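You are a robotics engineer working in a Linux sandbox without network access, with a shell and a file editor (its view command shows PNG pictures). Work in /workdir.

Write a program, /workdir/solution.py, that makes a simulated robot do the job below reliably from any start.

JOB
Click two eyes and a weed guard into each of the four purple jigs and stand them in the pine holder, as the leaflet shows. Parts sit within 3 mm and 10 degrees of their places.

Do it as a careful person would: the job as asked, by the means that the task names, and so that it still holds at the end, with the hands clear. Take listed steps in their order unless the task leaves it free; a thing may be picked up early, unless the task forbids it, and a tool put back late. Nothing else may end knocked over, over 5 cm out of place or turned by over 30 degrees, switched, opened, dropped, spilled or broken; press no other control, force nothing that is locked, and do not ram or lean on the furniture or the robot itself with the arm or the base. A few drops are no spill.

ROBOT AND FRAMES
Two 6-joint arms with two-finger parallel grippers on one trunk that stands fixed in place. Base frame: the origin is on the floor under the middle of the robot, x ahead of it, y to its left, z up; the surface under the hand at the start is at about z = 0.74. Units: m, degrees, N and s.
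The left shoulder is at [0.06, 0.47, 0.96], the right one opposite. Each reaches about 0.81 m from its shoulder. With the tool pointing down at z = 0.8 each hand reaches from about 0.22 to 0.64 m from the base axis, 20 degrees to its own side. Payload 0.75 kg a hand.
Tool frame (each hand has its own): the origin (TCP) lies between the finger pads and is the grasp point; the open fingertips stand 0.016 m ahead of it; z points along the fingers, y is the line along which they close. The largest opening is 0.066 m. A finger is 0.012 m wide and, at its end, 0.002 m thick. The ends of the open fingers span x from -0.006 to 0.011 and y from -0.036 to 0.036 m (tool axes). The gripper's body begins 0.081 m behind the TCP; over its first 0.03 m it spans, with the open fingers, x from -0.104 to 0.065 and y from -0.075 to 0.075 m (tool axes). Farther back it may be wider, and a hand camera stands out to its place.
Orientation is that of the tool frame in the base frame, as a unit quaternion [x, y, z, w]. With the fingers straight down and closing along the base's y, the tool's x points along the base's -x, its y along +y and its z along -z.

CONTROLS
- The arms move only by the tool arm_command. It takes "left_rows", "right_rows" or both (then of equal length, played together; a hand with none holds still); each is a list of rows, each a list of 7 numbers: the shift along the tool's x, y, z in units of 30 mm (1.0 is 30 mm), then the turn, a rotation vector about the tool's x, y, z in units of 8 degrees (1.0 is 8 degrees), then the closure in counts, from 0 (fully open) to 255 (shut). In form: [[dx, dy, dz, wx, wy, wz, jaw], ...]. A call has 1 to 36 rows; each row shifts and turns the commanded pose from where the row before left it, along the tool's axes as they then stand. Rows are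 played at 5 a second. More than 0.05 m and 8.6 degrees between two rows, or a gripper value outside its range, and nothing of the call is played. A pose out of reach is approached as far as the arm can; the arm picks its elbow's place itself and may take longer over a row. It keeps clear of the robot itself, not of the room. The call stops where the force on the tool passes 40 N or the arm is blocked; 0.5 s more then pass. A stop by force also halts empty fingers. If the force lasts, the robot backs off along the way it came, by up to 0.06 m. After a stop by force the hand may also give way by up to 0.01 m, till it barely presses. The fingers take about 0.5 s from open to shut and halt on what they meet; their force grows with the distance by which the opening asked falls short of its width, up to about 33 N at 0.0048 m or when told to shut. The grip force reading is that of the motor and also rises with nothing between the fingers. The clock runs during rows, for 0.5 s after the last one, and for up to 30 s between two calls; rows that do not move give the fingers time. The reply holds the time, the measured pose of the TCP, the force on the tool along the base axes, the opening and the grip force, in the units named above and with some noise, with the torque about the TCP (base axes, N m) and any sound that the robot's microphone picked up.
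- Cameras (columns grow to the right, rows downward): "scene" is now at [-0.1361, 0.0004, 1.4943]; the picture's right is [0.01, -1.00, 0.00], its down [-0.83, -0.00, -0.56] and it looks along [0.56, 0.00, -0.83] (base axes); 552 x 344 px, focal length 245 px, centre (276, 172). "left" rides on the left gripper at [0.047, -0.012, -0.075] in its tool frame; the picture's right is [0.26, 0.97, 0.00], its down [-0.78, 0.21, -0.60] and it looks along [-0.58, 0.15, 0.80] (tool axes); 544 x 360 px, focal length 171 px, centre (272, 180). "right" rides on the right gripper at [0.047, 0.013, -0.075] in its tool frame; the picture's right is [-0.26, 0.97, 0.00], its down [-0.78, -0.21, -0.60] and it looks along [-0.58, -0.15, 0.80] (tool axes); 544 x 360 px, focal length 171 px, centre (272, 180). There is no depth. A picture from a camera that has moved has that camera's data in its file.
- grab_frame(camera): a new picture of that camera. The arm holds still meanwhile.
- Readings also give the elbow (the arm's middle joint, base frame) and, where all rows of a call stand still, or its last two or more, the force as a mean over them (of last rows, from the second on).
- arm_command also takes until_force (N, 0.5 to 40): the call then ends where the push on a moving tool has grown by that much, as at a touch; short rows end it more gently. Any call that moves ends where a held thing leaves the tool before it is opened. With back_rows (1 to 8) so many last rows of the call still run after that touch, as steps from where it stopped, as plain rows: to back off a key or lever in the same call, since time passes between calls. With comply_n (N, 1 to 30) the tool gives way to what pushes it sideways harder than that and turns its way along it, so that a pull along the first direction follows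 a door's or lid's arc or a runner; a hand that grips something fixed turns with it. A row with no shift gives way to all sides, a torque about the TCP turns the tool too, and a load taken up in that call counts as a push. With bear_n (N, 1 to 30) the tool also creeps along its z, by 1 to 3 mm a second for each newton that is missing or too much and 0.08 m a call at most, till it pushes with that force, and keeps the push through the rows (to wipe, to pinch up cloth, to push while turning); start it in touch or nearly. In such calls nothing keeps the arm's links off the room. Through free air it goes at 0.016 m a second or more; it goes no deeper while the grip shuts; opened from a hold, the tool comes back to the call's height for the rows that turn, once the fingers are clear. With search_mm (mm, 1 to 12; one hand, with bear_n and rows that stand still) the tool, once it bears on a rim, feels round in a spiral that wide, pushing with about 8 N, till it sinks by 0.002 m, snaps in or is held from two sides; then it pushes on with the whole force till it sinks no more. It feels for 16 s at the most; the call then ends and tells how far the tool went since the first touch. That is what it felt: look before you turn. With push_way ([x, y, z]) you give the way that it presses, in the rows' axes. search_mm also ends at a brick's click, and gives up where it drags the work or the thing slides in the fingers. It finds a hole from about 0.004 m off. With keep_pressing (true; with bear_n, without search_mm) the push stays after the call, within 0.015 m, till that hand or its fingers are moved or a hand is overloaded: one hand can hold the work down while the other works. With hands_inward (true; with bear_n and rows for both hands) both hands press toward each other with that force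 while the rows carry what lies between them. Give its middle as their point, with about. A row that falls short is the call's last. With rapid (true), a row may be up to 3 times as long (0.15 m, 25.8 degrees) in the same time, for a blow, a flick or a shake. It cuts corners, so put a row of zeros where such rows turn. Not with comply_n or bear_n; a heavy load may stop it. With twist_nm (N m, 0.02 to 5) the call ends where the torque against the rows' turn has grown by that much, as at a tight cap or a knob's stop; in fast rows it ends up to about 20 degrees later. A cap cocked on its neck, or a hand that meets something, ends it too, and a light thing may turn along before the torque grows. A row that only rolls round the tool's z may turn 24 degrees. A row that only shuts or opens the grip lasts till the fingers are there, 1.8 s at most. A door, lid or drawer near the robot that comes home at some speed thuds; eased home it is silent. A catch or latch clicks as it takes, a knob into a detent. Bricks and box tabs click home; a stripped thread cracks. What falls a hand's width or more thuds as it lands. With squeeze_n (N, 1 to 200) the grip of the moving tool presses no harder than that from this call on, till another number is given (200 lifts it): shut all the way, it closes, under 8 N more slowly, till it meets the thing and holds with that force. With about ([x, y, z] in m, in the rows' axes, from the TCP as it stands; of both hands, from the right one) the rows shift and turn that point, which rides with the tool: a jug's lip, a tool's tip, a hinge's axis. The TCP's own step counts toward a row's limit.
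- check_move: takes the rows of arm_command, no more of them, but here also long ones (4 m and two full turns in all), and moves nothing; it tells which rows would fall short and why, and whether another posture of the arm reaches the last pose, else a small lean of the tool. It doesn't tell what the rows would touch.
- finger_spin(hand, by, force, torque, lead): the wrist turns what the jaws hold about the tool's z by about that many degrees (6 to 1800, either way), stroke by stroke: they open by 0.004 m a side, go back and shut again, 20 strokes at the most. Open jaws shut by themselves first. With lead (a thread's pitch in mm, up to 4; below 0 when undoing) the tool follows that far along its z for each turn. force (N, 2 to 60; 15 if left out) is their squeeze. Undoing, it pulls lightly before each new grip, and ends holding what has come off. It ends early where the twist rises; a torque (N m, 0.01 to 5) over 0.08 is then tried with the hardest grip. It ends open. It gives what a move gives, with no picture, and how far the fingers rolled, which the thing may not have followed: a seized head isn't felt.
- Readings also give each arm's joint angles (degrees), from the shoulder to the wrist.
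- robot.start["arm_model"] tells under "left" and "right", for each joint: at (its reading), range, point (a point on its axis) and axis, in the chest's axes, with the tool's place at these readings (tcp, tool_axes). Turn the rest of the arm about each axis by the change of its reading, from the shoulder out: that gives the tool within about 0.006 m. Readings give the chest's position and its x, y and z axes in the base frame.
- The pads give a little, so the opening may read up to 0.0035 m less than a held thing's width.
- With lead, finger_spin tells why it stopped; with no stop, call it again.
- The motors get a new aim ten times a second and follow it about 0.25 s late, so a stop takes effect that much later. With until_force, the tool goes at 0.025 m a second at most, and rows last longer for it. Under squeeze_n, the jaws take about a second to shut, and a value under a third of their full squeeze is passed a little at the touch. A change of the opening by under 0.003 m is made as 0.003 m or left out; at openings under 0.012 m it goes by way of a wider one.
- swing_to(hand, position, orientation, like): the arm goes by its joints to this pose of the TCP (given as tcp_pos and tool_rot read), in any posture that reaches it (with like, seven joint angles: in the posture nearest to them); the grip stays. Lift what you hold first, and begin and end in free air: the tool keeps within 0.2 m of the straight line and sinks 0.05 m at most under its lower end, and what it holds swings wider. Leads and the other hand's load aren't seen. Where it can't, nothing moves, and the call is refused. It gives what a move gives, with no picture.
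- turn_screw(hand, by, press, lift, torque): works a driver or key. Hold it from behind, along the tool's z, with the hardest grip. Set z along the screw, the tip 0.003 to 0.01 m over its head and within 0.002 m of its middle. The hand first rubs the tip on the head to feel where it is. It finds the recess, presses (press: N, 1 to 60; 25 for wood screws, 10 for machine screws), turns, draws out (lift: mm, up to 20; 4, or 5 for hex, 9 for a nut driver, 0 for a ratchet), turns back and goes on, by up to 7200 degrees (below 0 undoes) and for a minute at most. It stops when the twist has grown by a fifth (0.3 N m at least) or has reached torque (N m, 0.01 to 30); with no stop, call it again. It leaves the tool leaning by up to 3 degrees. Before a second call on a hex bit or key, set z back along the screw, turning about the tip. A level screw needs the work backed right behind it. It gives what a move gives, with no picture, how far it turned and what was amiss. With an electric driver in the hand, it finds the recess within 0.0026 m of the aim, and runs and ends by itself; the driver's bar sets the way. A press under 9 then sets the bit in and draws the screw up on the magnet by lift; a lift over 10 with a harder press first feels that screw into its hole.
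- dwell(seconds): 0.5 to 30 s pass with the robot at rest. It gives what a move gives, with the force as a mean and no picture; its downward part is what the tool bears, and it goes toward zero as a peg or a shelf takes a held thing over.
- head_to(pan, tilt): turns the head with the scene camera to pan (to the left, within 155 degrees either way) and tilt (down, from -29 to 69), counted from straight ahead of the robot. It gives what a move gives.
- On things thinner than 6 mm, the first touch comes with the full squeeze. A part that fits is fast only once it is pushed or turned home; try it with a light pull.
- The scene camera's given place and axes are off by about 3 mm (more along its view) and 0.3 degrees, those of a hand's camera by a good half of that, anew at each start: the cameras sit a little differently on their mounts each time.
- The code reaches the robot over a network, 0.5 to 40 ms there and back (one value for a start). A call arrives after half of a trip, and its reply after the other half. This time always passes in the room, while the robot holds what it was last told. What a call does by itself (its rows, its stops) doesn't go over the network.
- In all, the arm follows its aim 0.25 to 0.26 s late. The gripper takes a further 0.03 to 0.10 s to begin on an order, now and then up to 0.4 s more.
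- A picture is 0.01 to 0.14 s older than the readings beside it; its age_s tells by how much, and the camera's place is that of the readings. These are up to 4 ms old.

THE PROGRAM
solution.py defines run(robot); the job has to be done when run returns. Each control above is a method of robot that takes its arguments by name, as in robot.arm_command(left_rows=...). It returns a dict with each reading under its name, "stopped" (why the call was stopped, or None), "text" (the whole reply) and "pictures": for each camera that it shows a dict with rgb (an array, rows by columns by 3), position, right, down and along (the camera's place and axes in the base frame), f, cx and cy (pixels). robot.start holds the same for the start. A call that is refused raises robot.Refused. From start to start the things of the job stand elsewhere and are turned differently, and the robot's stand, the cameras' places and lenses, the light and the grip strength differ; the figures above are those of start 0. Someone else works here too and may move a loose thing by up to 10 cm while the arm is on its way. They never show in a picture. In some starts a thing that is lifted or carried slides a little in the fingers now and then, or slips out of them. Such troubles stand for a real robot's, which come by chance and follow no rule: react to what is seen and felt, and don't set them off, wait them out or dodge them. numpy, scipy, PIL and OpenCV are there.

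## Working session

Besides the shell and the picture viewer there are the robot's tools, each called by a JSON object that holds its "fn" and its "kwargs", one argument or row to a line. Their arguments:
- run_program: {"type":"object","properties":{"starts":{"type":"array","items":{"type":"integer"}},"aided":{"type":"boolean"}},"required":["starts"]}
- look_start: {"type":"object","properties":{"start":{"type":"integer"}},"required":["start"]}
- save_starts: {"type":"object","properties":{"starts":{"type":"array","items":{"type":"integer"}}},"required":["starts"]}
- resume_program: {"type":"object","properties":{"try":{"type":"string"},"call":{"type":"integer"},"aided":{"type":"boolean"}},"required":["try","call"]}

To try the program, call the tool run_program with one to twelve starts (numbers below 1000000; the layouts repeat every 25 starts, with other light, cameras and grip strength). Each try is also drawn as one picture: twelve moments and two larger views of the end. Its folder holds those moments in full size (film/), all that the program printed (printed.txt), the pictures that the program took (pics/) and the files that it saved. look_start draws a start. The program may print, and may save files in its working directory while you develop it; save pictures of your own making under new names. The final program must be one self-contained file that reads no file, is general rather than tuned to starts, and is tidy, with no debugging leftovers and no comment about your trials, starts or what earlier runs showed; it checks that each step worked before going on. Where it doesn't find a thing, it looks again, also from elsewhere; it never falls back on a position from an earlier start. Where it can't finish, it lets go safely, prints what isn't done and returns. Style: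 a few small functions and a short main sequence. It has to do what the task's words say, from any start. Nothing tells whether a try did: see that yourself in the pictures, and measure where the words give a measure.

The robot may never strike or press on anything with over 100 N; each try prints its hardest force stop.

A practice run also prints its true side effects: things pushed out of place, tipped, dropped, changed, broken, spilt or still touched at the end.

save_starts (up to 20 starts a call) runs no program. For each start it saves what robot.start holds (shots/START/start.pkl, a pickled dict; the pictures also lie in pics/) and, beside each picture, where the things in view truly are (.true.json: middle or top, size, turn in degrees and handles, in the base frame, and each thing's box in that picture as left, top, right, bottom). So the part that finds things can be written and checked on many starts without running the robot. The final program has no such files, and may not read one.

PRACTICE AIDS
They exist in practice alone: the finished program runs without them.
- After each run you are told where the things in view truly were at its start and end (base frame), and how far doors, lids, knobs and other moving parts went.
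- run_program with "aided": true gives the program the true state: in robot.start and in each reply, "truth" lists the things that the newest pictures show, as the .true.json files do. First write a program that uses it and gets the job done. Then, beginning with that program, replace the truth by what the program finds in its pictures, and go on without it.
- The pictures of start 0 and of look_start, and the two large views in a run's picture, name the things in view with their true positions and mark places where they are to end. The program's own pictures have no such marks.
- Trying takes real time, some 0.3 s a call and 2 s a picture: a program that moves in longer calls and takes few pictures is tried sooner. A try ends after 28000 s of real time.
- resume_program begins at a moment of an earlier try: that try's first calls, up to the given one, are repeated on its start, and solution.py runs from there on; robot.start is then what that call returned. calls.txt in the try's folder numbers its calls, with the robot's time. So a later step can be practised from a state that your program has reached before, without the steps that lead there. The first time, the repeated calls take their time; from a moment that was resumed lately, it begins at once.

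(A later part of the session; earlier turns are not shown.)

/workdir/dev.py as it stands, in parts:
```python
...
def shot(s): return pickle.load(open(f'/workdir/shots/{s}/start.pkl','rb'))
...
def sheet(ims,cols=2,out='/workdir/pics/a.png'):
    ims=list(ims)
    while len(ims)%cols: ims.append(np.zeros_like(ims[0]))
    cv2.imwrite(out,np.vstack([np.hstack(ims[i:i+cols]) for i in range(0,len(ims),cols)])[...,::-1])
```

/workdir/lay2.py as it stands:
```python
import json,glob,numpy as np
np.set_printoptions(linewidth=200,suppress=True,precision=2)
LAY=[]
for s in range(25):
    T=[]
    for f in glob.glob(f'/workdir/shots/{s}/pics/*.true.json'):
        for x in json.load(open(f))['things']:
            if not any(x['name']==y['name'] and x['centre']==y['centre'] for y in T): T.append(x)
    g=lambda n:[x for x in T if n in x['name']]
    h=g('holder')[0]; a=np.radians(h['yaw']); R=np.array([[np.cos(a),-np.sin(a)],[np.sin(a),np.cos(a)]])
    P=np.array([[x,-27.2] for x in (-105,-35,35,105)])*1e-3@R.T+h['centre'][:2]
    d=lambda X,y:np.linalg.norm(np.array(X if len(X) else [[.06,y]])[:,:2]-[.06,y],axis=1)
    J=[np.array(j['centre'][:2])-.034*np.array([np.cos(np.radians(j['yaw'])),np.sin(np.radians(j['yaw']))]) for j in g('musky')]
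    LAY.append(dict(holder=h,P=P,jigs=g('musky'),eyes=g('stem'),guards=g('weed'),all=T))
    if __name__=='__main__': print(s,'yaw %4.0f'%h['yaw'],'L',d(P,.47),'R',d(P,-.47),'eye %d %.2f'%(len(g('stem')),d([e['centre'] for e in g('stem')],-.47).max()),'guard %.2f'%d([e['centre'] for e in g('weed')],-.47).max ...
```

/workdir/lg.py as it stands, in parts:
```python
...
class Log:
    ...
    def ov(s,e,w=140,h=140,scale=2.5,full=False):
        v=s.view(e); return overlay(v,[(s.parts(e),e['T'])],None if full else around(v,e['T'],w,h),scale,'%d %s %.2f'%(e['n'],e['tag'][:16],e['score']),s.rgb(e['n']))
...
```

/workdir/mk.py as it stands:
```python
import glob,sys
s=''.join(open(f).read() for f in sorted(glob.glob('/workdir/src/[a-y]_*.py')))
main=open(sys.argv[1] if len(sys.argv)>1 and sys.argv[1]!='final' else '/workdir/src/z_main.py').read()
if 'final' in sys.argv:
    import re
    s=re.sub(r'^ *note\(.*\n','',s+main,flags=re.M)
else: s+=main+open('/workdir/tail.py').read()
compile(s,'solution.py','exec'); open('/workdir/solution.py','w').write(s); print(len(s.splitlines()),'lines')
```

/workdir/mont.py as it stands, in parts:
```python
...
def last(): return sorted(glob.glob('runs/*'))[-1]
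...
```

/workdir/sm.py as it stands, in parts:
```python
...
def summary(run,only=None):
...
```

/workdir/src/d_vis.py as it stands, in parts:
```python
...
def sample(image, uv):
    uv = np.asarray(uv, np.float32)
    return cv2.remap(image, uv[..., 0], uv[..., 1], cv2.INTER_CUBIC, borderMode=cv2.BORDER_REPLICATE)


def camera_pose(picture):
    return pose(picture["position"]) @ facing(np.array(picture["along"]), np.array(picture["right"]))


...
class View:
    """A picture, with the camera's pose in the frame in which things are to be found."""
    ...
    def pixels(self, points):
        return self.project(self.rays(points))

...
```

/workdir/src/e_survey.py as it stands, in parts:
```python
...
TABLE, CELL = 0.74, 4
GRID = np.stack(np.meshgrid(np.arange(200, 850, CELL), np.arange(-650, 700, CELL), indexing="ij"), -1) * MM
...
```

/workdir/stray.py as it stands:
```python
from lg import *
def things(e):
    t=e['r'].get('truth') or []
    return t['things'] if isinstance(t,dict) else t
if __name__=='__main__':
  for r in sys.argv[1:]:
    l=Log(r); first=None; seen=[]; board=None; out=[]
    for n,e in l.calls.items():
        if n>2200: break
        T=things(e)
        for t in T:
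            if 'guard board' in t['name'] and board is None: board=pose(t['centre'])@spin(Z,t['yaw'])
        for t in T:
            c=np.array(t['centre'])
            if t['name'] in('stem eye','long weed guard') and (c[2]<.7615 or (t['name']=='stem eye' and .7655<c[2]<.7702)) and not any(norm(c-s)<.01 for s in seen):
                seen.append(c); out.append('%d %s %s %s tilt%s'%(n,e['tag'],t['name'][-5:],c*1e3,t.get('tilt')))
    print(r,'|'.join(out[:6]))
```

```bash
cd /workdir; python mk.py final; cat > /tmp/a31.py <<'E'
import sys; sys.path.insert(0,'/workdir')
from sm import *
from stray import things
for r in sys.argv[1:]:
    print('=====',r); l=summary(r,lambda s:s['n']>35)
E
python /tmp/a31.py 031_start105 031_start106 031_start107 031_start108 | cut -c1-260; python stray.py 031_start{105,106,107,108,109,112,113,115,117,118}
```

```text
1600 lines
===== 031_start105
49 fit:right,left eye al1 sc0.76 in0.72  57:['heard: thud'] EXC Trouble('injected drop') LOST right eye stray eye [[528.0, -14.0], [492.0, -134.0], [517.0, -28.0]] right
63 fetch_stray:right,eye al4 sc0.64 in9.00  EXC Missed('the grip on the eye failed') stray eye [[536.0, -14.0], [492.0, -134.0], [517.0, -28.0]] left
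86 take_over:right al13 sc0.74 in0.76  stray eye [[536.0, -14.0], [492.0, -134.0], [517.0, -28.0]] left
132 fetch_stray:left,eye al8 sc0.72 in9.00  159:['stopped in row 4 (left hand): the held thing left the tool; the commanded pose is now the measured one'] EXC Trouble('the left arm was stopped: stopped in row 4 (left hand): the held thing left t stray eye [[55
164 fetch_stray:left,eye al0 sc0.29 in9.00  EXC Trouble('a thing is not where it was expected') stray eye [[552.0, 122.0], [476.0, 2.0], [488.0, 110.0]] left
173 fetch_stray:left,eye al0 sc0.35 in9.00  EXC Trouble('a thing is not where it was expected') stray eye [[552.0, 122.0], [488.0, 110.0], [476.0, 2.0]] left
182 fetch_stray:left,eye al0 sc0.00 in9.00  EXC Trouble('a thing is not where it was expected') stray eye [[552.0, 122.0], [488.0, 110.0], [484.0, 6.0]] left
193 fetch_stray:left,eye al0 sc0.32 in9.00  EXC Trouble('a thing is not where it was expected') stray eye [[552.0, 122.0], [488.0, 110.0], [476.0, 2.0]] right
201 take_over:left al3 sc0.85 in0.74  stray eye [[488.0, 110.0], [480.0, 6.0], [552.0, 122.0]] right
220 fetch_stray:right,eye al6 sc0.57 in9.00  EXC Missed('the grip on the eye failed') stray eye [[552.0, 122.0], [488.0, 110.0], [476.0, 2.0]] left
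245 take_over:right al9 sc0.61 in0.76  stray eye [[552.0, 122.0], [488.0, 110.0], [476.0, 2.0]] left
280 fetch_stray:left,eye al0 sc0.00 in9.00  EXC Trouble('a thing is not where it was expected') stray eye [[552.0, 122.0], [488.0, 110.0], [484.0, 6.0]] left
292 fetch_stray:left,eye al7 sc0.44 in9.00  EXC Missed('the grip on the eye failed') stray eye [[492.0, 110.0], [556.0, 122.0], [476.0, 2.0]] left
322 fetch_stray:left,eye al0 sc0.38 in9.00  EXC Trouble('a thing is not where it was expected') stray eye [[492.0, 110.0], [556.0, 122.0], [476.0, 2.0]] right
330 take_over:left al3 sc0.84 in0.71  stray eye [[492.0, 110.0], [556.0, 122.0], [476.0, 2.0]] right
351 fetch_stray:right,eye al4 sc0.31 in0.31  regain 0.31 0.57 [ 2.9 23.7]
370 put_away:right al0 sc9.00 in9.00  
370 lay_down:right al0 sc9.00 in9.00  lay [ 476. -378.  747.] [-29.  83.  47.] 0.00 stray eye [[468.0, -374.0], [476.0, -378.0]] right
379 fetch_stray:right,eye al6 sc0.65 in9.00  EXC Missed('the grip on the eye failed') stray eye [[480.0, -378.0], [476.0, -378.0]] right
403 fetch_stray:right,eye al6 sc0.53 in9.00  EXC Missed('the grip on the eye failed') stray eye [[480.0, -382.0], [476.0, -378.0]] right
430 fetch_stray:right,eye al7 sc0.62 in9.00  EXC Missed('the grip on the eye failed') stray eye [[488.0, -386.0], [476.0, -378.0]] right
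458 fetch_stray:right,eye al5 sc0.18 in9.00  EXC Missed('the grip on the eye failed') stray eye [[488.0, -390.0], [476.0, -378.0]] right
481 fetch_stray:right,eye al4 sc0.69 in9.00  EXC Missed('the grip on the eye failed') stray eye [[488.0, -390.0], [476.0, -378.0]] right
502 fetch_stray:right,eye al5 sc0.65 in9.00  EXC Missed('the grip on the eye failed') stray eye [[488.0, -386.0], [476.0, -378.0]] right
526 fetch_stray:right,eye al6 sc0.65 in9.00  EXC Missed('the grip on the eye failed') stray eye [[488.0, -386.0], [476.0, -378.0]] right
551 fetch_stray:right,eye al5 sc0.54 in9.00  EXC Missed('the grip on the eye failed') stray eye [[492.0, -390.0], [476.0, -378.0]] right
573 fetch_stray:right,eye al4 sc0.12 in9.00  EXC Missed('the grip on the eye failed') stray eye [[500.0, -402.0], [476.0, -378.0]] right
594 fetch_stray:right,eye al6 sc0.56 in9.00  EXC Missed('the grip on the eye failed') stray eye [[512.0, -418.0], [476.0, -378.0]] right
620 fetch_stray:right,eye al5 sc0.65 in9.00  EXC Missed('the grip on the eye failed') stray eye [[512.0, -418.0], [476.0, -378.0]] right
645 fetch_stray:right,eye al5 sc0.61 in9.00  EXC Missed('the grip on the eye failed') stray eye [[512.0, -418.0], [476.0, -378.0]] right
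668 fetch_part:right,eye al4 sc0.88 in0.55  
686 fit:right,left eye al5 sc0.82 in0.64 d26 l-1.3 f23* fitted 0.82 0.09 heard: snap
===== 031_start106
48 fetch_stray:right,eye al9 sc0.65 in0.57  
82 put_away:right al0 sc9.00 in9.00  
82 lay_down:right al0 sc9.00 in9.00  83:['heard: thud', 'stopped in row 28 (right hand): the held thing left the tool; the commanded pose is now th EXC Trouble('the right arm was stopped: stopped in row 28 (right hand): the held thing lef EXC Trouble('the righ
88 fetch_stray:right,eye al0 sc9.00 in9.00  EXC OutOfReach('no posture reaches there') stray eye [[808.0, -650.0], [736.0, -626.0], [582.0, -489.0]] right
90 fetch_stray:right,eye al0 sc9.00 in9.00  EXC OutOfReach('no posture reaches there') stray eye [[808.0, -650.0], [740.0, -630.0], [582.0, -489.0]] right
92 fetch_stray:right,eye al0 sc9.00 in9.00  EXC OutOfReach('no posture reaches there') stray eye [[808.0, -650.0], [740.0, -626.0], [582.0, -489.0]] right
94 fetch_stray:right,eye al0 sc9.00 in9.00  EXC OutOfReach('no posture reaches there') stray eye [[808.0, -650.0], [740.0, -626.0], [582.0, -489.0]] right
96 fetch_stray:right,eye al0 sc0.31 in9.00  EXC Trouble('a thing is not where it was expected') stray eye [[808.0, -634.0], [748.0, -618.0], [740.0, -650.0]] right
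104 fetch_stray:right,eye al0 sc0.32 in9.00  EXC Trouble('a thing is not where it was expected') stray eye [[808.0, -634.0], [752.0, -618.0], [740.0, -646.0]] right
110 fetch_stray:right,eye al0 sc0.31 in9.00  EXC Trouble('a thing is not where it was expected') stray eye [[752.0, -618.0], [808.0, -634.0], [740.0, -650.0]] right
116 fetch_stray:right,eye al0 sc0.42 in9.00  EXC Trouble('a thing is not where it was expected') stray eye [[808.0, -630.0], [756.0, -618.0], [744.0, -650.0]] right
124 fetch_stray:right,eye al0 sc9.00 in9.00  EXC OutOfReach('no posture reaches there') stray eye [[808.0, -630.0], [756.0, -618.0], [744.0, -650.0]] right
126 fetch_stray:right,eye al0 sc9.00 in9.00  EXC OutOfReach('no posture reaches there') stray eye [[808.0, -630.0], [756.0, -618.0], [744.0, -650.0]] right
128 fetch_stray:right,eye al0 sc0.28 in9.00  EXC Trouble('a thing is not where it was expected') stray eye [[760.0, -622.0], [744.0, -650.0], [808.0, -634.0]] right
134 fetch_stray:right,eye al0 sc9.00 in9.00  EXC OutOfReach('no posture reaches there') stray eye [[760.0, -622.0], [744.0, -650.0], [808.0, -634.0]] right
136 fetch_part:right,eye al5 sc0.89 in0.84  
155 fit:right,left eye al9 sc0.78 in0.70 d13 l1.3 f15|d22 l-0.9 f13* fitted 0.85 0.07 heard: snap
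===== 031_start107
38 fetch_part:right,eye al4 sc0.92 in0.80  
55 fit:right,left eye al1 sc0.78 in0.73  63:['heard: thud'] EXC Trouble('injected drop') LOST right eye stray eye [[408.0, 34.0], [420.0, -258.0], [469.0, -0.0]] right
69 fetch_stray:right,eye al0 sc0.00 in9.00  EXC Trouble('a thing is not where it was expected') stray eye [[408.0, 34.0], [420.0, -258.0], [469.0, -0.0]] left
80 take_over:right al7 sc0.73 in0.75  stray eye [[408.0, 34.0], [420.0, -258.0], [469.0, -0.0]] left
111 fetch_stray:left,eye al7 sc0.75 in0.72  
136 put_away:left al0 sc9.00 in9.00  
136 lay_down:left al0 sc9.00 in9.00  lay [404.  70. 747.] [  2. -89. -46.] 0.00 stray eye [[404.0, 62.0], [404.0, 70.0]] right
145 take_over:left al8 sc0.43 in0.78  stray eye [[404.0, 62.0], [404.0, 70.0]] right
178 fetch_stray:right,eye al10 sc0.43 in9.00  EXC Missed('the grip on the eye failed') stray eye [[400.0, 74.0], [404.0, 70.0]] left
217 take_over:right al3 sc0.74 in0.68  stray eye [[404.0, 74.0], [404.0, 70.0]] left
237 fetch_stray:left,eye al7 sc0.75 in9.00  EXC Missed('the grip on the eye failed') stray eye [[404.0, 74.0], [404.0, 70.0]] right
267 take_over:left al9 sc0.85 in0.81  stray eye [[404.0, 74.0], [404.0, 70.0]] right
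304 fetch_stray:right,eye al10 sc0.48 in9.00  EXC Trouble('the hand does not get to its mark') stray eye [[404.0, 74.0], [404.0, 70.0]] left
339 take_over:right al8 sc0.67 in0.67  stray eye [[404.0, 74.0], [404.0, 70.0]] left
374 fetch_stray:left,eye al8 sc0.75 in9.00  EXC Missed('the grip on the eye failed') stray eye [[408.0, 74.0], [404.0, 70.0]] right
406 take_over:left al6 sc0.82 in0.64  stray eye [[408.0, 74.0], [404.0, 70.0]] right
434 fetch_stray:right,eye al5 sc0.57 in9.00  EXC Missed('the grip on the eye failed') stray eye [[408.0, 78.0], [404.0, 70.0]] left
459 take_over:right al7 sc0.77 in0.73  stray eye [[408.0, 74.0], [404.0, 70.0]] left
491 fetch_stray:left,eye al4 sc0.74 in9.00  EXC Missed('the grip on the eye failed') stray eye [[408.0, 74.0], [404.0, 70.0]] right
512 take_over:left al5 sc0.83 in0.73  stray eye [[408.0, 74.0], [404.0, 70.0]] right
537 fetch_stray:right,eye al4 sc0.61 in9.00  EXC Missed('the grip on the eye failed') stray eye [[408.0, 90.0], [404.0, 70.0]] left
557 take_over:right al6 sc0.72 in0.69  stray eye [[404.0, 94.0], [404.0, 70.0]] left
588 fetch_stray:left,eye al6 sc0.72 in9.00  EXC Missed('the grip on the eye failed') stray eye [[404.0, 94.0], [404.0, 70.0]] right
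616 take_over:left al9 sc0.82 in0.72  stray eye [[404.0, 94.0], [404.0, 70.0]] right
652 fetch_stray:right,eye al5 sc0.67 in9.00  EXC Missed('the grip on the eye failed') stray eye [[404.0, 110.0], [404.0, 70.0]] left
677 take_over:right al8 sc0.71 in0.84  EXC Trouble('the hand does not get to its mark') stray eye [[404.0, 114.0], [404.0, 70.0]] left
710 take_over:right al9 sc0.71 in0.78  stray eye [[404.0, 114.0], [404.0, 70.0]] left
748 fetch_stray:left,eye al6 sc0.75 in9.00  EXC Missed('the grip on the eye failed') stray eye [[404.0, 110.0], [404.0, 70.0]] right
775 take_over:left al4 sc0.82 in0.77  stray eye [[404.0, 110.0], [404.0, 70.0]] right
798 fetch_stray:right,eye al6 sc0.70 in9.00  EXC Missed('the grip on the eye failed') stray eye [[412.0, 122.0], [404.0, 70.0]] left
826 take_over:right al4 sc0.84 in0.78  stray eye [[412.0, 122.0], [404.0, 70.0]] left
849 fetch_stray:left,eye al9 sc0.76 in0.50  
883 put_away:left al0 sc9.00 in9.00  
883 lay_down:left al0 sc9.00 in9.00  lay [404.  58. 747.] [-13. -68. -72.] 0.00 stray eye [[396.0, 46.0], [404.0, 58.0]] right
891 take_over:left al5 sc0.80 in0.74  stray eye [[396.0, 46.0], [404.0, 58.0]] right
916 fetch_stray:right,eye al3 sc0.35 in9.00  EXC Trouble('a thing is not where it was expected') stray eye [[392.0, -6.0], [416.0, 2.0], [480.0, 18.0]] left
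935 take_over:right al8 sc0.77 in0.75  stray eye [[392.0, -6.0], [480.0, 18.0], [436.0, -42.0]] left
970 fetch_stray:left,eye al0 sc0.40 in9.00  EXC Trouble('a thing is not where it was expected') stray eye [[392.0, -6.0], [420.0, 2.0], [480.0, 18.0]] right
976 take_over:left al10 sc0.80 in0.77  stray eye [[392.0, -6.0], [480.0, 18.0], [436.0, -42.0]] right
1016 fetch_stray:right,eye al3 sc0.61 in9.00  EXC OutOfReach('the right arm cannot reach that far') stray eye [[392.0, -6.0], [480.0, 18.0], [436.0, -42.0]] left
1032 take_over:right al5 sc0.79 in0.78  stray eye [[392.0, -6.0], [480.0, 18.0], [436.0, -42.0]] left
1057 fetch_stray:left,eye al8 sc0.71 in9.00  EXC Missed('the grip on the eye failed') stray eye [[392.0, -6.0], [480.0, 18.0], [436.0, -42.0]] right
1089 take_over:left al6 sc0.84 in0.77  stray eye [[392.0, -6.0], [480.0, 18.0], [508.0, 26.0]] right
1119 fetch_stray:right,eye al1 sc0.23 in9.00  EXC Trouble('a thing is not where it was expected') stray eye [[392.0, -6.0], [480.0, 18.0], [508.0, 26.0]] left
1132 take_over:right al6 sc0.80 in0.77  stray eye [[392.0, -6.0], [436.0, -42.0], [508.0, 26.0]] left
1160 fetch_stray:left,eye al0 sc0.41 in9.00  EXC Trouble('a thing is not where it was expected') stray eye [[392.0, -6.0], [436.0, -42.0], [480.0, 18.0]] right
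1166 take_over:left al9 sc0.84 in0.77  stray eye [[392.0, -6.0], [480.0, 18.0], [508.0, 26.0]] right
1203 fetch_stray:right,eye al1 sc0.27 in9.00  EXC Trouble('a thing is not where it was expected') stray eye [[408.0, -14.0], [452.0, 2.0], [540.0, 30.0]] left
1217 take_over:right al6 sc0.84 in0.74  stray eye [[408.0, -14.0], [448.0, 2.0], [528.0, 26.0]] left
1246 fetch_stray:left,eye al6 sc0.74 in9.00  EXC Missed('the grip on the eye failed') stray eye [[408.0, -14.0], [448.0, 2.0], [528.0, 26.0]] right
1274 take_over:left al7 sc0.82 in0.73  stray eye [[408.0, -14.0], [452.0, 2.0], [528.0, 26.0]] right
1306 fetch_stray:right,eye al1 sc0.27 in9.00  EXC Trouble('a thing is not where it was expected') stray eye [[408.0, -14.0], [480.0, 10.0], [540.0, 30.0]] left
1320 take_over:right al8 sc0.79 in0.78  stray eye [[408.0, -14.0], [480.0, 10.0], [540.0, 30.0]] left
1355 fetch_stray:left,eye al4 sc0.74 in9.00  EXC Missed('the grip on the eye failed') stray eye [[408.0, -14.0], [480.0, 10.0], [540.0, 30.0]] left
1376 fetch_stray:left,eye al0 sc0.12 in9.00  EXC Trouble('a thing is not where it was expected') stray eye [[408.0, -14.0], [480.0, 10.0], [540.0, 30.0]] right
1389 take_over:left al5 sc0.85 in0.68  stray eye [[408.0, -14.0], [480.0, 10.0], [540.0, 30.0]] right
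1413 fetch_stray:right,eye al0 sc0.36 in9.00  EXC Trouble('a thing is not where it was expected') stray eye [[408.0, -14.0], [480.0, 10.0], [532.0, 26.0]] right
1419 fetch_part:right,eye al6 sc0.87 in0.84  
1442 fit:right,left eye al12 sc0.72 in0.71 d14 l3.5 f16|d26 l-2.8 f17* fitted 0.80 0.05 heard: snap
===== 031_start108
39 fit:right,left eye al2 sc0.54 in0.73  49:['heard: thud'] EXC Trouble('injected drop') LOST right eye stray eye [[420.0, 18.0], [448.0, 12.0]] right
55 fetch_stray:right,eye al5 sc0.65 in0.64  
76 put_away:right al0 sc9.00 in9.00  
76 lay_down:right al0 sc9.00 in9.00  lay [ 424. -370.  747.] [-86.  48. -19.] 0.00 stray eye [[424.0, -370.0], [424.0, -370.0]] right
84 fetch_stray:right,eye al6 sc0.54 in9.00  EXC Trouble('the hand does not get to its mark') stray eye [[412.0, -362.0], [444.0, -250.0], [332.0, -234.0]] right
108 fetch_stray:right,eye al7 sc0.69 in0.39  regain 0.39 0.74 [ 5.5 21.2]
134 put_away:right al0 sc9.00 in9.00  
134 lay_down:right al0 sc9.00 in9.00  lay [ 440. -330.  747.] [-47.  88.   1.] 0.00 stray eye [[440.0, -326.0], [444.0, -250.0], [504.0, -246.0]] right
142 fetch_stray:right,eye al3 sc0.52 in0.50  
158 put_away:right al0 sc9.00 in9.00  
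158 lay_down:right al0 sc9.00 in9.00  159:['heard: thud', 'stopped in row 10 (right hand): the held thing left the tool; the commanded pose is now t EXC Trouble('the right arm was stopped: stopped in row 10 (right hand): the held thing lef EXC Trouble('the rig
164 fetch_stray:right,eye al7 sc0.22 in0.69  
190 put_away:right al11 sc0.89 in0.55 d14 l8.4 f25|d13 l2.4 f19 
227 fetch_part:right,eye al5 sc0.77 in0.66  
245 fit:right,left eye al5 sc0.56 in0.68 d34 l-3.0 f25* fitted 0.77 0.07 heard: snap
031_start105 57 fit:right,left eye m eye [533. -23. 745.] tilt180|159 fetch_stray:left,eye m eye [546. -28. 745.] tilt180|239 fetch_stray:right,eye m eye [559. -27. 745.] tilt180|373 lay_down:right m eye [ 474. -385.  748.] tilt158|452 fetch_stray:right,eye m eye [ 488. -396.  745.] tilt180|614 fetch_stray:right,eye m eye [ 516. -430.  745.] tilt180
031_start106 42 fit:right,left eye m eye [477.  13. 744.] tilt48|83 lay_down:right m eye [ 577. -314.  757.] tilt180
031_start107 63 fit:right,left eye m eye [415.  31. 746.] tilt177|134 fetch_stray:left,eye m eye [415.  30. 757.] tilt179|139 lay_down:left m eye [414.  77. 747.] tilt135|610 fetch_stray:left,eye m eye [414. 101. 747.] tilt160|769 fetch_stray:left,eye m eye [416. 117. 746.] tilt164|881 fetch_stray:left,eye m eye [418. 122. 756.] tilt175
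031_start108 49 fit:right,left eye m eye [435.  27. 745.] tilt180|74 fetch_stray:right,eye m eye [435.  28. 759.] tilt179|78 lay_down:right m eye [ 431. -368.  747.] tilt100|106  m eye [ 424. -357.  745.] tilt180|132 fetch_stray:right,eye m eye [ 423. -356.  756.] tilt180|136 lay_down:right m eye [ 451. -333.  752.] tilt94
031_start109 150 put_away:right m eye [ 445. -117.  770.] tilt4
031_start112 53 fit:right,left eye m eye [428. -91. 746.] tilt90|241 fetch_stray:left,eye m eye [439. -93. 746.] tilt90|380  m eye [462. -95. 746.] tilt90
031_start113 49 fit:right,left eye m eye [375.  -2. 745.] tilt180|84 fetch_stray:right,eye m eye [375.  -2. 757.] tilt179|88 lay_down:right m eye [ 423. -477.  750.] tilt81|274 lay_down:right m eye [ 512. -463.  744.] tilt48|298 fetch_stray:right,eye m eye [ 512. -463.  757.] tilt49|315 put_away:right m eye [ 422. -199.  769.] tilt9
031_start115 44 fit:right,left eye m eye [514.  20. 747.] tilt108
031_start117 47 fit:right,left eye m eye [ 459. -108.  745.] tilt180|115 lay_down:right m eye [ 521. -495.  745.] tilt2|219 put_away:right m eye [ 384. -275.  770.] tilt13
031_start118 104 fetch_stray:left,eye m eye [414.  18. 766.] tilt164|219 lay_down:left m eye [ 419. -115.  747.] tilt127|265 fetch_stray:right,eye m eye [427. -95. 745.] tilt180|452 fetch_stray:right,eye m eye [431. -92. 754.] tilt179|456 lay_down:right m eye [ 426. -426.  749.] tilt86|458 lay_down:right m eye [ 436. -409.  746.] tilt90
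```

```bash
cd /workdir; cat > /tmp/a32.py <<'E'
import sys; sys.path.insert(0,'/workdir')
from lg import *
from stray import things
for r in sys.argv[1:]:
    l=Log(r); out=[]; last=None
    for e in l.log:
        if e['kind'] in('track','search') and e['fn']!='inspect': last=e
        if e['kind']=='note' and e['text'].startswith('width') and 'stray' in e['tag']:
            T=last['T']; W=last['tool']@T
            eyes=[t for t in things(l.calls[last['n']]) if t['name']=='stem eye']
            t=min(eyes,key=lambda t:norm(np.array(t['centre'])-W[:3,3])) if eyes else None
            print(r[-3:],last['n'],last['hand'][0],e['text'][6:],'sc%.2f'%last['score'],'hand lean %.0f'%np.degrees(np.arccos(-last['tool'][2,2])),'est tilt %.0f'%np.degrees(np.arccos(W[2,2])),'true',t and t.get('tilt'),'z %.1f'%(W[2,3]*1e3), t and np.round(np.array(t['centre'])*1e3))
E
python /tmp/a32.py 031_start{105,106,107,108,109,112,113,115,117,118}
```

```text
105 79 r 0.00 sc0.64 hand lean 47 est tilt 175 true 180 z 745.3 [533. -23. 745.]
105 238 r 0.00 sc0.77 hand lean 51 est tilt 175 true 180 z 745.7 [546. -28. 745.]
105 315 l 0.00 sc0.52 hand lean 21 est tilt 82 true 180 z 774.7 [559. -27. 745.]
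105 366 r 11.50 sc0.65 hand lean 24 est tilt 94 true 180 z 742.7 [559. -27. 745.]
105 396 r 0.00 sc0.71 hand lean 53 est tilt 178 true 180 z 749.1 [ 470. -382.  745.]
105 423 r 0.00 sc0.71 hand lean 53 est tilt 178 true None z 749.1 None
105 451 r 0.00 sc0.79 hand lean 53 est tilt 177 true None z 748.6 None
105 474 r 0.00 sc0.71 hand lean 57 est tilt 176 true 180 z 749.4 [ 488. -396.  745.]
105 495 r 0.00 sc0.75 hand lean 54 est tilt 174 true 180 z 749.3 [ 491. -398.  745.]
105 519 r 0.00 sc0.71 hand lean 55 est tilt 175 true 180 z 749.8 [ 491. -398.  745.]
105 544 r 0.00 sc0.67 hand lean 55 est tilt 176 true 180 z 749.7 [ 491. -398.  745.]
105 566 r 0.00 sc0.62 hand lean 53 est tilt 176 true 180 z 748.3 [ 491. -398.  745.]
105 587 r 0.00 sc0.71 hand lean 56 est tilt 176 true None z 749.3 None
105 613 r 0.00 sc0.67 hand lean 51 est tilt 176 true None z 748.1 None
105 638 r 0.00 sc0.65 hand lean 56 est tilt 176 true 180 z 749.5 [ 516. -430.  745.]
105 661 r 0.00 sc0.71 hand lean 55 est tilt 175 true 180 z 749.2 [ 516. -430.  745.]
106 78 r 11.20 sc0.71 hand lean 25 est tilt 56 true 49 z 747.7 [477.  13. 744.]
107 132 l 11.50 sc0.81 hand lean 11 est tilt 177 true None z 742.9 None
107 210 r 2.20 sc0.52 hand lean 40 est tilt 177 true None z 747.8 None
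107 260 l 2.20 sc0.84 hand lean 15 est tilt 180 true 180 z 745.2 [413.  80. 745.]
107 399 l 2.20 sc0.83 hand lean 10 est tilt 180 true 180 z 745.5 [414.  79. 745.]
107 452 r 0.00 sc0.65 hand lean 47 est tilt 178 true None z 745.9 None
107 505 l 2.20 sc0.83 hand lean 16 est tilt 179 true 180 z 744.9 [417.  83. 745.]
107 550 r 0.00 sc0.65 hand lean 46 est tilt 178 true None z 746.6 None
107 609 l 2.20 sc0.84 hand lean 16 est tilt 178 true None z 746.4 None
107 670 r 0.00 sc0.68 hand lean 49 est tilt 176 true None z 746.0 None
107 768 l 2.20 sc0.84 hand lean 15 est tilt 177 true None z 747.0 None
107 819 r 2.20 sc0.70 hand lean 48 est tilt 176 true 180 z 747.8 [415. 115. 745.]
107 879 l 11.50 sc0.84 hand lean 8 est tilt 177 true 180 z 746.1 [419. 123. 745.]
107 1082 l 2.20 sc0.83 hand lean 15 est tilt 180 true 180 z 744.5 [408.  51. 745.]
107 1267 l 2.20 sc0.83 hand lean 12 est tilt 177 true 180 z 744.9 [409.  47. 745.]
107 1369 l 2.20 sc0.83 hand lean 14 est tilt 179 true 180 z 745.2 [408.  44. 745.]
108 72 r 11.40 sc0.78 hand lean 46 est tilt 178 true 180 z 750.2 [435.  27. 745.]
108 130 r 11.40 sc0.81 hand lean 29 est tilt 179 true 180 z 740.9 [ 424. -357.  745.]
108 154 r 11.20 sc0.52 hand lean 41 est tilt 175 true None z 737.3 None
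108 186 r 11.40 sc0.82 hand lean 7 est tilt 6 true 0 z 765.9 [ 381. -244.  763.]
109 60 r 0.00 sc0.77 hand lean 9 est tilt 9 true 0 z 770.6 [ 428. -198.  763.]
109 140 r 11.40 sc0.89 hand lean 4 est tilt 2 true 0 z 768.1 [ 428. -198.  763.]
112 74 r 0.00 sc0.86 hand lean 1 est tilt 2 true 0 z 769.5 [ 431. -235.  763.]
112 484 r 0.00 sc0.84 hand lean 6 est tilt 5 true 0 z 772.3 [ 423. -198.  763.]
112 508 r 0.00 sc0.82 hand lean 11 est tilt 10 true 0 z 771.8 [ 423. -198.  763.]
113 82 r 11.40 sc0.62 hand lean 59 est tilt 172 true 180 z 739.7 [375.  -2. 745.]
113 268 r 10.50 sc0.88 hand lean 25 est tilt 89 true 90 z 747.9 [ 422. -477.  746.]
113 296 r 11.10 sc0.75 hand lean 40 est tilt 50 true 49 z 736.5 [ 512. -463.  744.]
113 353 r 11.40 sc0.70 hand lean 45 est tilt 46 true 49 z 745.7 [ 382. -212.  756.]
117 109 r 11.50 sc0.65 hand lean 21 est tilt 19 true 0 z 770.2 [ 399. -304.  763.]
117 137 r 0.00 sc0.78 hand lean 10 est tilt 9 true 0 z 767.1 [ 424. -380.  763.]
117 208 r 11.50 sc0.73 hand lean 13 est tilt 12 true 0 z 766.0 [ 411. -349.  763.]
118 103 l 2.20 sc0.74 hand lean 14 est tilt 179 true 180 z 768.2 [414.  25. 765.]
118 212 l 11.50 sc0.84 hand lean 19 est tilt 178 true 180 z 771.4 [414.  16. 765.]
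118 264 r 0.00 sc0.70 hand lean 49 est tilt 174 true None z 741.6 None
118 395 r 0.00 sc0.89 hand lean 5 est tilt 4 true 0 z 769.0 [ 527. -253.  763.]
118 416 r 0.00 sc0.84 hand lean 4 est tilt 4 true 0 z 769.0 [ 506. -219.  763.]
118 450 r 11.50 sc0.50 hand lean 55 est tilt 176 true 180 z 741.1 [432. -91. 745.]
118 478 r 0.00 sc0.89 hand lean 36 est tilt 88 true 90 z 747.0 [ 436. -409.  746.]
118 501 r 11.50 sc0.86 hand lean 3 est tilt 2 true 0 z 768.1 [ 496. -315.  763.]
118 590 r 0.00 sc0.84 hand lean 3 est tilt 3 true 0 z 768.7 [ 478. -280.  763.]
118 613 r 0.00 sc0.86 hand lean 6 est tilt 4 true 0 z 768.3 [ 516. -350.  763.]
118 636 r 0.00 sc0.89 hand lean 3 est tilt 3 true 0 z 770.0 [ 516. -351.  763.]
118 657 r 0.00 sc0.89 hand lean 4 est tilt 4 true 0 z 769.5 [ 516. -350.  763.]
118 678 r 0.00 sc0.82 hand lean 10 est tilt 9 true 0 z 768.4 [ 478. -281.  763.]
118 723 r 0.00 sc0.89 hand lean 1 est tilt 1 true 0 z 768.5 [ 477. -281.  763.]
118 746 r 0.00 sc0.86 hand lean 4 est tilt 3 true 0 z 769.2 [ 477. -281.  763.]
118 769 r 0.00 sc0.86 hand lean 6 est tilt 5 true 0 z 769.1 [ 516. -351.  763.]
118 796 r 11.50 sc0.89 hand lean 4 est tilt 4 true 0 z 767.4 [ 515. -351.  763.]
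118 820 r 0.00 sc0.72 hand lean 56 est tilt 173 true 180 z 740.1 [ 463. -436.  745.]
118 842 r 11.50 sc0.75 hand lean 54 est tilt 178 true 180 z 740.0 [ 465. -428.  745.]
```

```bash
cd /workdir; python /tmp/a31.py 031_start109 031_start112 031_start113 031_start115 031_start117 031_start118 | grep -v take_over | cut -c1-215 | sed -e 's/\.0,/,/g; s/\.0\]/]/g; s/EXC Trouble//; s/EXC Missed//; s/in9.00//; s/fetch_stray://' | awk '/=====/{n=0} n++<11'
```

```text
===== 031_start109
49 right,eye al3 sc0.77   ('the grip on the eye failed') stray eye [[460, -114], [448, 34], [420, 34]] left
87 left,eye al2 sc0.79   EXC OutOfReach('the left arm cannot reach that far') stray eye [[460, -114], [420, 34], [508, -110]] right
126 right,eye al4 sc0.82 in0.62  
144 put_away:right al10 sc0.22 in0.22 d15 l8.7 f18|d14 l5.8 f17|d14 l-1.2 f13 regain 0.22 0.70 [ 3.9 40.9]
184 fetch_part:right,eye al5 sc0.83 in0.84  
203 fit:right,left eye al4 sc0.75 in0.71 d22 l-3.4 f17* fitted 0.80 0.06 heard: snap
===== 031_start112
46 fit:right,left eye al1 sc0.76 in0.80  53:['heard: thud'] ('injected drop') LOST right eye stray eye [[420, -102], [445, -122]] right
59 right,eye al4 sc0.21   ('the grip on the eye failed') stray eye [[420, -102], [424, -194], [445, -122]] left
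118 left,eye al7 sc0.57   ('the hand does not get to its mark') stray eye [[396, -22], [456, 18], [348, -26]] right
180 right,eye al0 sc0.37   ('a thing is not where it was expected') stray eye [[396, -22], [456, 18], [424, -102]] left
219 left,eye al7 sc0.28   EXC OutOfReach('the left arm cannot reach that far') stray eye [[396, -22], [456, 18], [372, -58]] right
275 right,eye al0 sc0.32   ('a thing is not where it was expected') stray eye [[396, -22], [456, 18], [348, -26]] left
317 left,eye al0 sc0.43   ('a thing is not where it was expected') stray eye [[396, -22], [456, 18], [348, -26]] right
350 right,eye al9 sc0.37   ('the hand does not get to its mark') stray eye [[464, -202], [504, -226], [552, -202]] left
408 left,eye al4 sc0.29   ('a thing is not where it was expected') stray eye [[468, -202], [504, -226], [552, -202]] right
466 right,eye al5 sc0.15   ('the grip on the eye failed') stray eye [[468, -202], [504, -226], [396, -22]] right
===== 031_start113
42 fit:right,left eye al1 sc0.76 in0.75  49:['heard: thud'] ('injected drop') LOST right eye stray eye [[368, -2], [468, -15]] right
55 right,eye al9 sc0.29 in0.50  
86 put_away:right al0 sc9.00   
86 lay_down:right al0 sc9.00   lay [ 420. -474.  747.] [-97. -23.   1.] 0.00 stray eye [[416, -478], [420, -474]] right
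94 right,eye al4 sc0.07   110:['stopped in row 4 (right hand): the force on the tool passed its limit at 40 N (the readings are from aft ('the right arm was stopped: stopped in row 4 (ri
115 right,eye al3 sc0.47   128:['stopped in row 4 (right hand): the force on the tool passed its limit at 40 N (the readings are from aft ('the right arm was stopped: stopped in row 4 (r
133 right,eye al3 sc0.59   147:['stopped in row 3 (right hand): the force on the tool passed its limit at 40 N (the readings are from aft ('the right arm was stopped: stopped in row 3 (r
152 right,eye al2 sc0.15   163:['stopped in row 4 (right hand): the force on the tool passed its limit at 43 N (the readings are from aft ('the right arm was stopped: stopped in row 4 (r
168 right,eye al2 sc0.41   179:['stopped in row 3 (right hand): the force on the tool passed its limit at 60 N (the readings are from aft ('the right arm was stopped: stopped in row 3 (r
184 right,eye al1 sc0.21   ('a thing is not where it was expected') stray eye [[416, -478], [420, -474]] right
===== 031_start115
36 fit:right,left eye al1 sc0.70 in0.67  44:['heard: thud'] ('injected drop') LOST right eye stray eye [[528, 26], [528, 2], [531, -3]] right
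50 right,eye al1 sc0.28   ('a thing is not where it was expected') stray eye [[540, -102], [544, -54], [584, -82]] right
65 right,eye al0 sc0.33   ('a thing is not where it was expected') stray eye [[540, -102], [584, -82], [592, -10]] right
71 right,eye al0 sc0.34   ('a thing is not where it was expected') stray eye [[540, -102], [588, -82], [592, -10]] right
77 right,eye al0 sc0.38   ('a thing is not where it was expected') stray eye [[540, -102], [592, -10], [584, -82]] right
83 right,eye al0 sc0.41   ('a thing is not where it was expected') stray eye [[540, -102], [588, -82], [592, -10]] right
89 right,eye al0 sc0.08   ('a thing is not where it was expected') stray eye [[540, -102], [592, -10], [588, -82]] right
100 right,eye al4 sc0.09   ('a thing is not where it was expected') stray eye [[544, -102], [548, -46], [588, -82]] left
151 left,eye al6 sc0.71   172:['stopped in row 1 (left hand): the force on the tool passed its limit at 40 N (the readings are from afte ('the left arm was stopped: stopped in row 1 (lef
211 right,eye al0 sc0.38   ('a thing is not where it was expected') stray eye [[544, -102], [548, -46], [588, -82]] right
===== 031_start117
40 fit:right,left eye al1 sc0.71 in0.73  47:['heard: thud'] ('injected drop') LOST right eye stray eye [[444, -106], [396, -258], [461, -88]] right
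53 right,eye al9 sc0.50   ('the hand does not get to its mark') stray eye [[368, -286], [480, -194], [396, -218]] right
85 right,eye al8 sc0.38 in0.48  
113 put_away:right al0 sc9.00   
113 lay_down:right al0 sc9.00   lay [ 516. -486.  747.] [-23.  19.  95.] 0.00 stray eye [[400, -358], [388, -330], [368, -286]] right
121 right,eye al5 sc0.66   ('the grip on the eye failed') stray eye [[400, -358], [388, -330], [368, -286]] right
144 right,eye al7 sc0.73   166:['stopped in row 1 (right hand): the force on the tool passed its limit at 40 N (the readings are from aft ('the right arm was stopped: stopped in row 1 (r
171 right,eye al6 sc0.67   190:['stopped in row 1 (right hand): the force on the tool passed its limit at 40 N (the readings are from aft ('the right arm was stopped: stopped in row 1 (r
195 right,eye al4 sc0.70 in0.71  
212 put_away:right al4 sc0.78 in0.61 d14 l1.5 f22 
===== 031_start118
48 right,eye al0 sc0.39   ('a thing is not where it was expected') stray eye [[424, 22], [536, 10], [560, -14]] left
79 left,eye al7 sc0.68   ('the grip on the eye failed') stray eye [[424, 6], [473, 2]] right
144 right,eye al7 sc0.29   ('a thing is not where it was expected') stray eye [[424, 6], [473, 2]] left
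197 left,eye al4 sc0.64 in0.44  regain 0.44 0.74 [ 4.5 12. ]
216 put_away:left al0 sc9.00   
216 lay_down:left al0 sc9.00   lay [ 412. -122.  747.] [ 74. -56. -36.] 0.00 stray eye [[416, -118], [444, -130], [484, -274]] right
249 right,eye al4 sc0.65   ('the grip on the eye failed') stray eye [[424, -94], [484, -274], [412, -122]] left
295 left,eye al1 sc0.23   ('a thing is not where it was expected') stray eye [[432, -86], [512, 42], [404, -14]] right
331 right,eye al10 sc0.57   ('the hand does not get to its mark') stray eye [[576, -174], [472, -202], [524, -174]] right
369 right,eye al0 sc0.38   ('a thing is not where it was expected') stray eye [[480, -198], [576, -174], [448, -214]] right
```

```bash
cd /workdir; cat dev.py | head -60; cat > /tmp/a33.py <<'E'
import sys; sys.path.insert(0,'/workdir')
from lg import *
ims=[]
for r in ['109','112','115','117','118','113']:
    l=Log('031_start'+r)
    ss=[e for e in l.looks if e['kind']=='search' and 'stray' in e['tag']]
    if r=='113': ss=[e for e in ss if e['n']>94]
    for e in ss[:2]:
        ims.append(l.ov(e,200,150,2))
sheet(ims,4)
E
python /tmp/a33.py
```

```text
import glob,pickle,sys,json,time
for _f in sorted(glob.glob('/workdir/src/[a-y]_*.py')): exec(compile(open(_f).read(),_f,'exec'))
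np.set_printoptions(linewidth=220,suppress=True,precision=2)
def fmt(T): return '%s %s'%((T[:3,3]*1e3).round(1),np.degrees(Rotation.from_matrix(T[:3,:3]).as_rotvec()).round(1))
def shot(s): return pickle.load(open(f'/workdir/shots/{s}/start.pkl','rb'))
def rpose(r,h): return pose(r[h+'_tcp_pos'],Rotation.from_quat(r[h+'_tool_rot']).as_matrix())
def draw(rgb,sets=(),crop=None,scale=3,gamma=.7):
    im=np.clip(255*(np.clip(rgb,0,255)/255.)**gamma,0,255).astype(np.uint8)
    x0,y0,x1,y1=crop or (0,0,im.shape[1],im.shape[0])
    im=cv2.resize(im[y0:y1,x0:x1],None,fx=scale,fy=scale,interpolation=cv2.INTER_CUBIC)
    for uv,c in zip(sets,[(0,255,0),(255,0,0),(0,200,255),(255,255,0),(255,0,255),(255,255,255)]*5):
        for u in np.reshape(uv,(-1,2)):
            if np.abs(u).max()<3000: cv2.circle(im,tuple(np.round(((u-[x0,y0]+.5)*scale-.5)*16).astype(int).tolist()),13,c,-1,cv2.LINE_AA,4)
    return im
def overlay(v,items,crop=None,scale=3,text='',rgb=None):
    g=[];b=[]
    for parts,T in items:
        e=v.edges(parts,T); o,s=v.measure(e,2); ok=(np.abs(o)<.9)&(s>8); g.append(e.pixels[ok]); b.append(e.pixels[~ok])
    im=draw(v.rgb if rgb is None else rgb,[np.vstack(g),np.vstack(b)] if g else [],crop,scale)
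    cv2.putText(im,text,(3,14),0,.45,(255,255,0),1); return im
def around(v,T,w=140,h=140):
    c=v.pixels(T[:3,3]); x0=int(np.clip(c[0]-w/2,0,544-w)); y0=int(np.clip(c[1]-h/2,0,360-h)); return x0,y0,x0+w,y0+h
def sheet(ims,cols=2,out='/workdir/pics/a.png'):
    ims=list(ims)
    while len(ims)%cols: ims.append(np.zeros_like(ims[0]))
    cv2.imwrite(out,np.vstack([np.hstack(ims[i:i+cols]) for i in range(0,len(ims),cols)])[...,::-1])
```

View /workdir/pics/a.png

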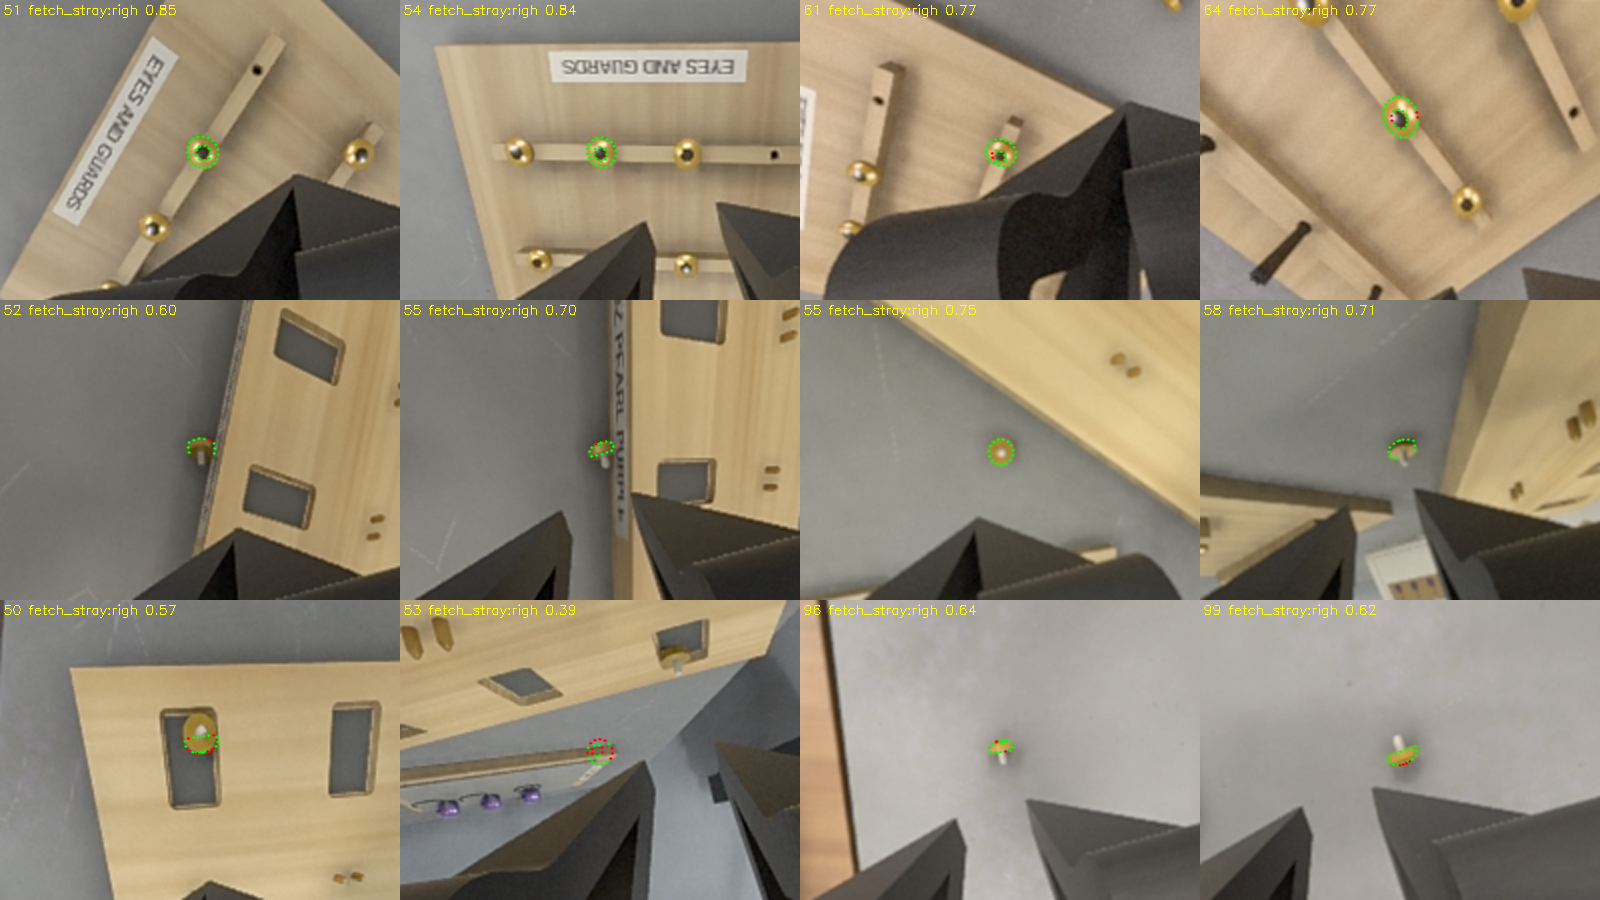

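```bash
cd /workdir; cat > /tmp/a34.py <<'E'
import sys; sys.path.insert(0,'/workdir')
from lg import *
from stray import things
for d in sorted(glob.glob('/workdir/runs/*')):
    r=os.path.basename(d)
    if r.startswith('031') or not os.path.exists(d+'/log.pkl'): continue
    try: l=Log(r)
    except Exception as e: continue
    if len(l.calls)<100: continue
    ev=[]; sn=0
    for e in l.log:
        if e['kind']=='call':
            x=' '.join(e['extra']); sn+='snap' in x
            if 'left the tool' in x or 'pop' in x or 'thud' in x:
                h='left' if 'left hand' in x else 'right'
                ev.append('%d %s %s %s w%.0f'%(e['n'],e['tag'],'LEFT-'+h[0] if 'left the tool' in x else x[:20],np.round(np.array(e['r'].get(h+'_tcp_pos',[0]))*1e3).astype(int),0))
    print(r,len(l.calls),sn,' | '.join(ev[:3]))
E
python /tmp/a34.py | cut -c1-230
```

```text
023_start0 236 2 
024_start2 115 0 
026_start2 554 6 
026_start21 197 2 
026_start4 399 4 
027_start25 1580 12 
027_start26 11576 3 
027_start28 1170 12 
027_start29 1347 12 
027_start32 333 3 
027_start35 1499 12 
027_start38 1286 12 
027_start46 1159 12 
027_start47 602 6 600 take_over:right LEFT-l [429  30 886] w0
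028_start47 1780 11 1775 fit:right,guard heard: pop stops so  [453 -52 982] w0 | 1776 fit:right,guard heard: thud stops so [455 -53 979] w0
028_start53 1256 12 
028_start55 1615 13 63 fit:right,left eye heard: pop [ 506    5 1000] w0 | 64 fit:right,left eye heard: thud [ 505    5 1003] w0 | 280 fit:right,right eye heard: pop [ 487  -48 1021] w0
028_start56 1033 10 736 fit:right,right eye LEFT-r [517 -57 969] w0
028_start57 1189 13 663 fit:right,left eye heard: pop [ 484  -38 1000] w0
028_start58 1741 12 
028_start60 759 5 264 fit:right,guard LEFT-l [432   0 953] w0 | 663 fit:right,guard heard: pop [447   5 942] w0
028_start63 1154 12 
028_start65 1337 12 
028_start66 1113 12 
028_start71 1308 12 681 fit:right,left eye heard: pop [502 -32 990] w0 | 686 take_over:right heard: thud [ 512 -101  983] w0 | 1016 fit:right,left eye heard: pop [ 466   -6 1027] w0
028_start72 1717 11 452 fit:right,left eye heard: pop [426  23 999] w0 | 458 take_over:right heard: thud [ 426 -470 1042] w0 | 1056 fit:right,left eye heard: pop [448 -31 990] w0
029_start55 1501 9 
029_start59 1139 12 
030_start47 1343 12 
030_start55 1470 12 
030_start56 2223 10 43 fit:right,left eye LEFT-r [532 -23 964] w0
030_start60 1326 12 
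030_start61 1274 12 
030_start62 1237 12 
030_start71 2330 14 167 fit:right,right eye heard: pop [492  31 997] w0 | 1161 fit:right,right eye heard: pop [486 -16 972] w0 | 1163 fit:right,right eye heard: thud [485 -16 972] w0
030_start72 1526 12 
```

```bash
cd /workdir; cat /tmp/b.py; cat fake.py | head -60; ls shots
```

```text
import sys; sys.path.insert(0,'/workdir')
from lg import *
ims=[]
for run in ('028_start56','028_start55','028_start71','028_start60'):
    l=Log(run)
    ns=[n for n,e in l.calls.items() if e['control']=='grab_frame' and 'scene.png' in l.files[n]]
    n=ns[min(2,len(ns)-1)]
    p=dict(l.calls[n]['pic'],rgb=l.rgb(n)); v=View(p,camera_pose(p))
    bare=bare_table(v)
    top=sample(v.rgb,v.pixels(np.insert(GRID,2,TABLE,-1))).clip(0,255).astype(np.uint8)
    top=top.copy()
    top[bare>0.03]=(top[bare>0.03]*[.6,1,.6]).astype(np.uint8)
    top[(bare==0)]=(top[bare==0]*[1,.7,.7]).astype(np.uint8)
    ims.append(cv2.resize(top[::-1,::-1],None,fx=2,fy=2))
sheet(ims)
# planner dry run without vision
from dev import *
from lay2 import LAY
class Robot:
    def __init__(s,k): s.start=shot(k)
    def swing_to(s,**k): return dict(text='',stopped=None)
    def arm_command(s,**k): s.rows=getattr(s,'rows',0)+len(list(k.values())[0]); return dict(text='',stopped=None)
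    def grab_frame(s,camera): return dict(text='',pictures=s.start['pictures'])
Arm.observe=lambda s,l=0:None
rig=Rig(Robot(0)); L,R=rig.arms
print(fmt(gap(L.tool,L.measured)[None]*np.ones((4,1))) if 0 else off(L.tool,L.measured))
rig.survey(); print(rig.robot.rows,fmt(L.tool))
0
1
10
11
12
13
14
15
16
17
18
19
2
20
21
22
23
24
3
4
5
6
7
8
9
```

```bash
cd /workdir; cat > /tmp/b2.py <<'E'
import sys; sys.path.insert(0,'/workdir')
from lg import *
ims=[]
for k in range(25):
    p=shot(k)['pictures']['scene']; v=View(p,camera_pose(p))
    top=sample(v.rgb,v.pixels(np.insert(GRID,2,TABLE+.01,-1))).clip(0,255).astype(np.uint8).copy()
    top[::25,::5]=(255,0,0); top[::3,162]=(255,0,0)
    im=np.ascontiguousarray(top[::-1,::-1][30:,:]); cv2.putText(im,str(k),(3,14),0,.45,(255,255,0),1); ims.append(im)
sheet(ims,5)
E
python /tmp/b2.py
```

```text
(no output)
```

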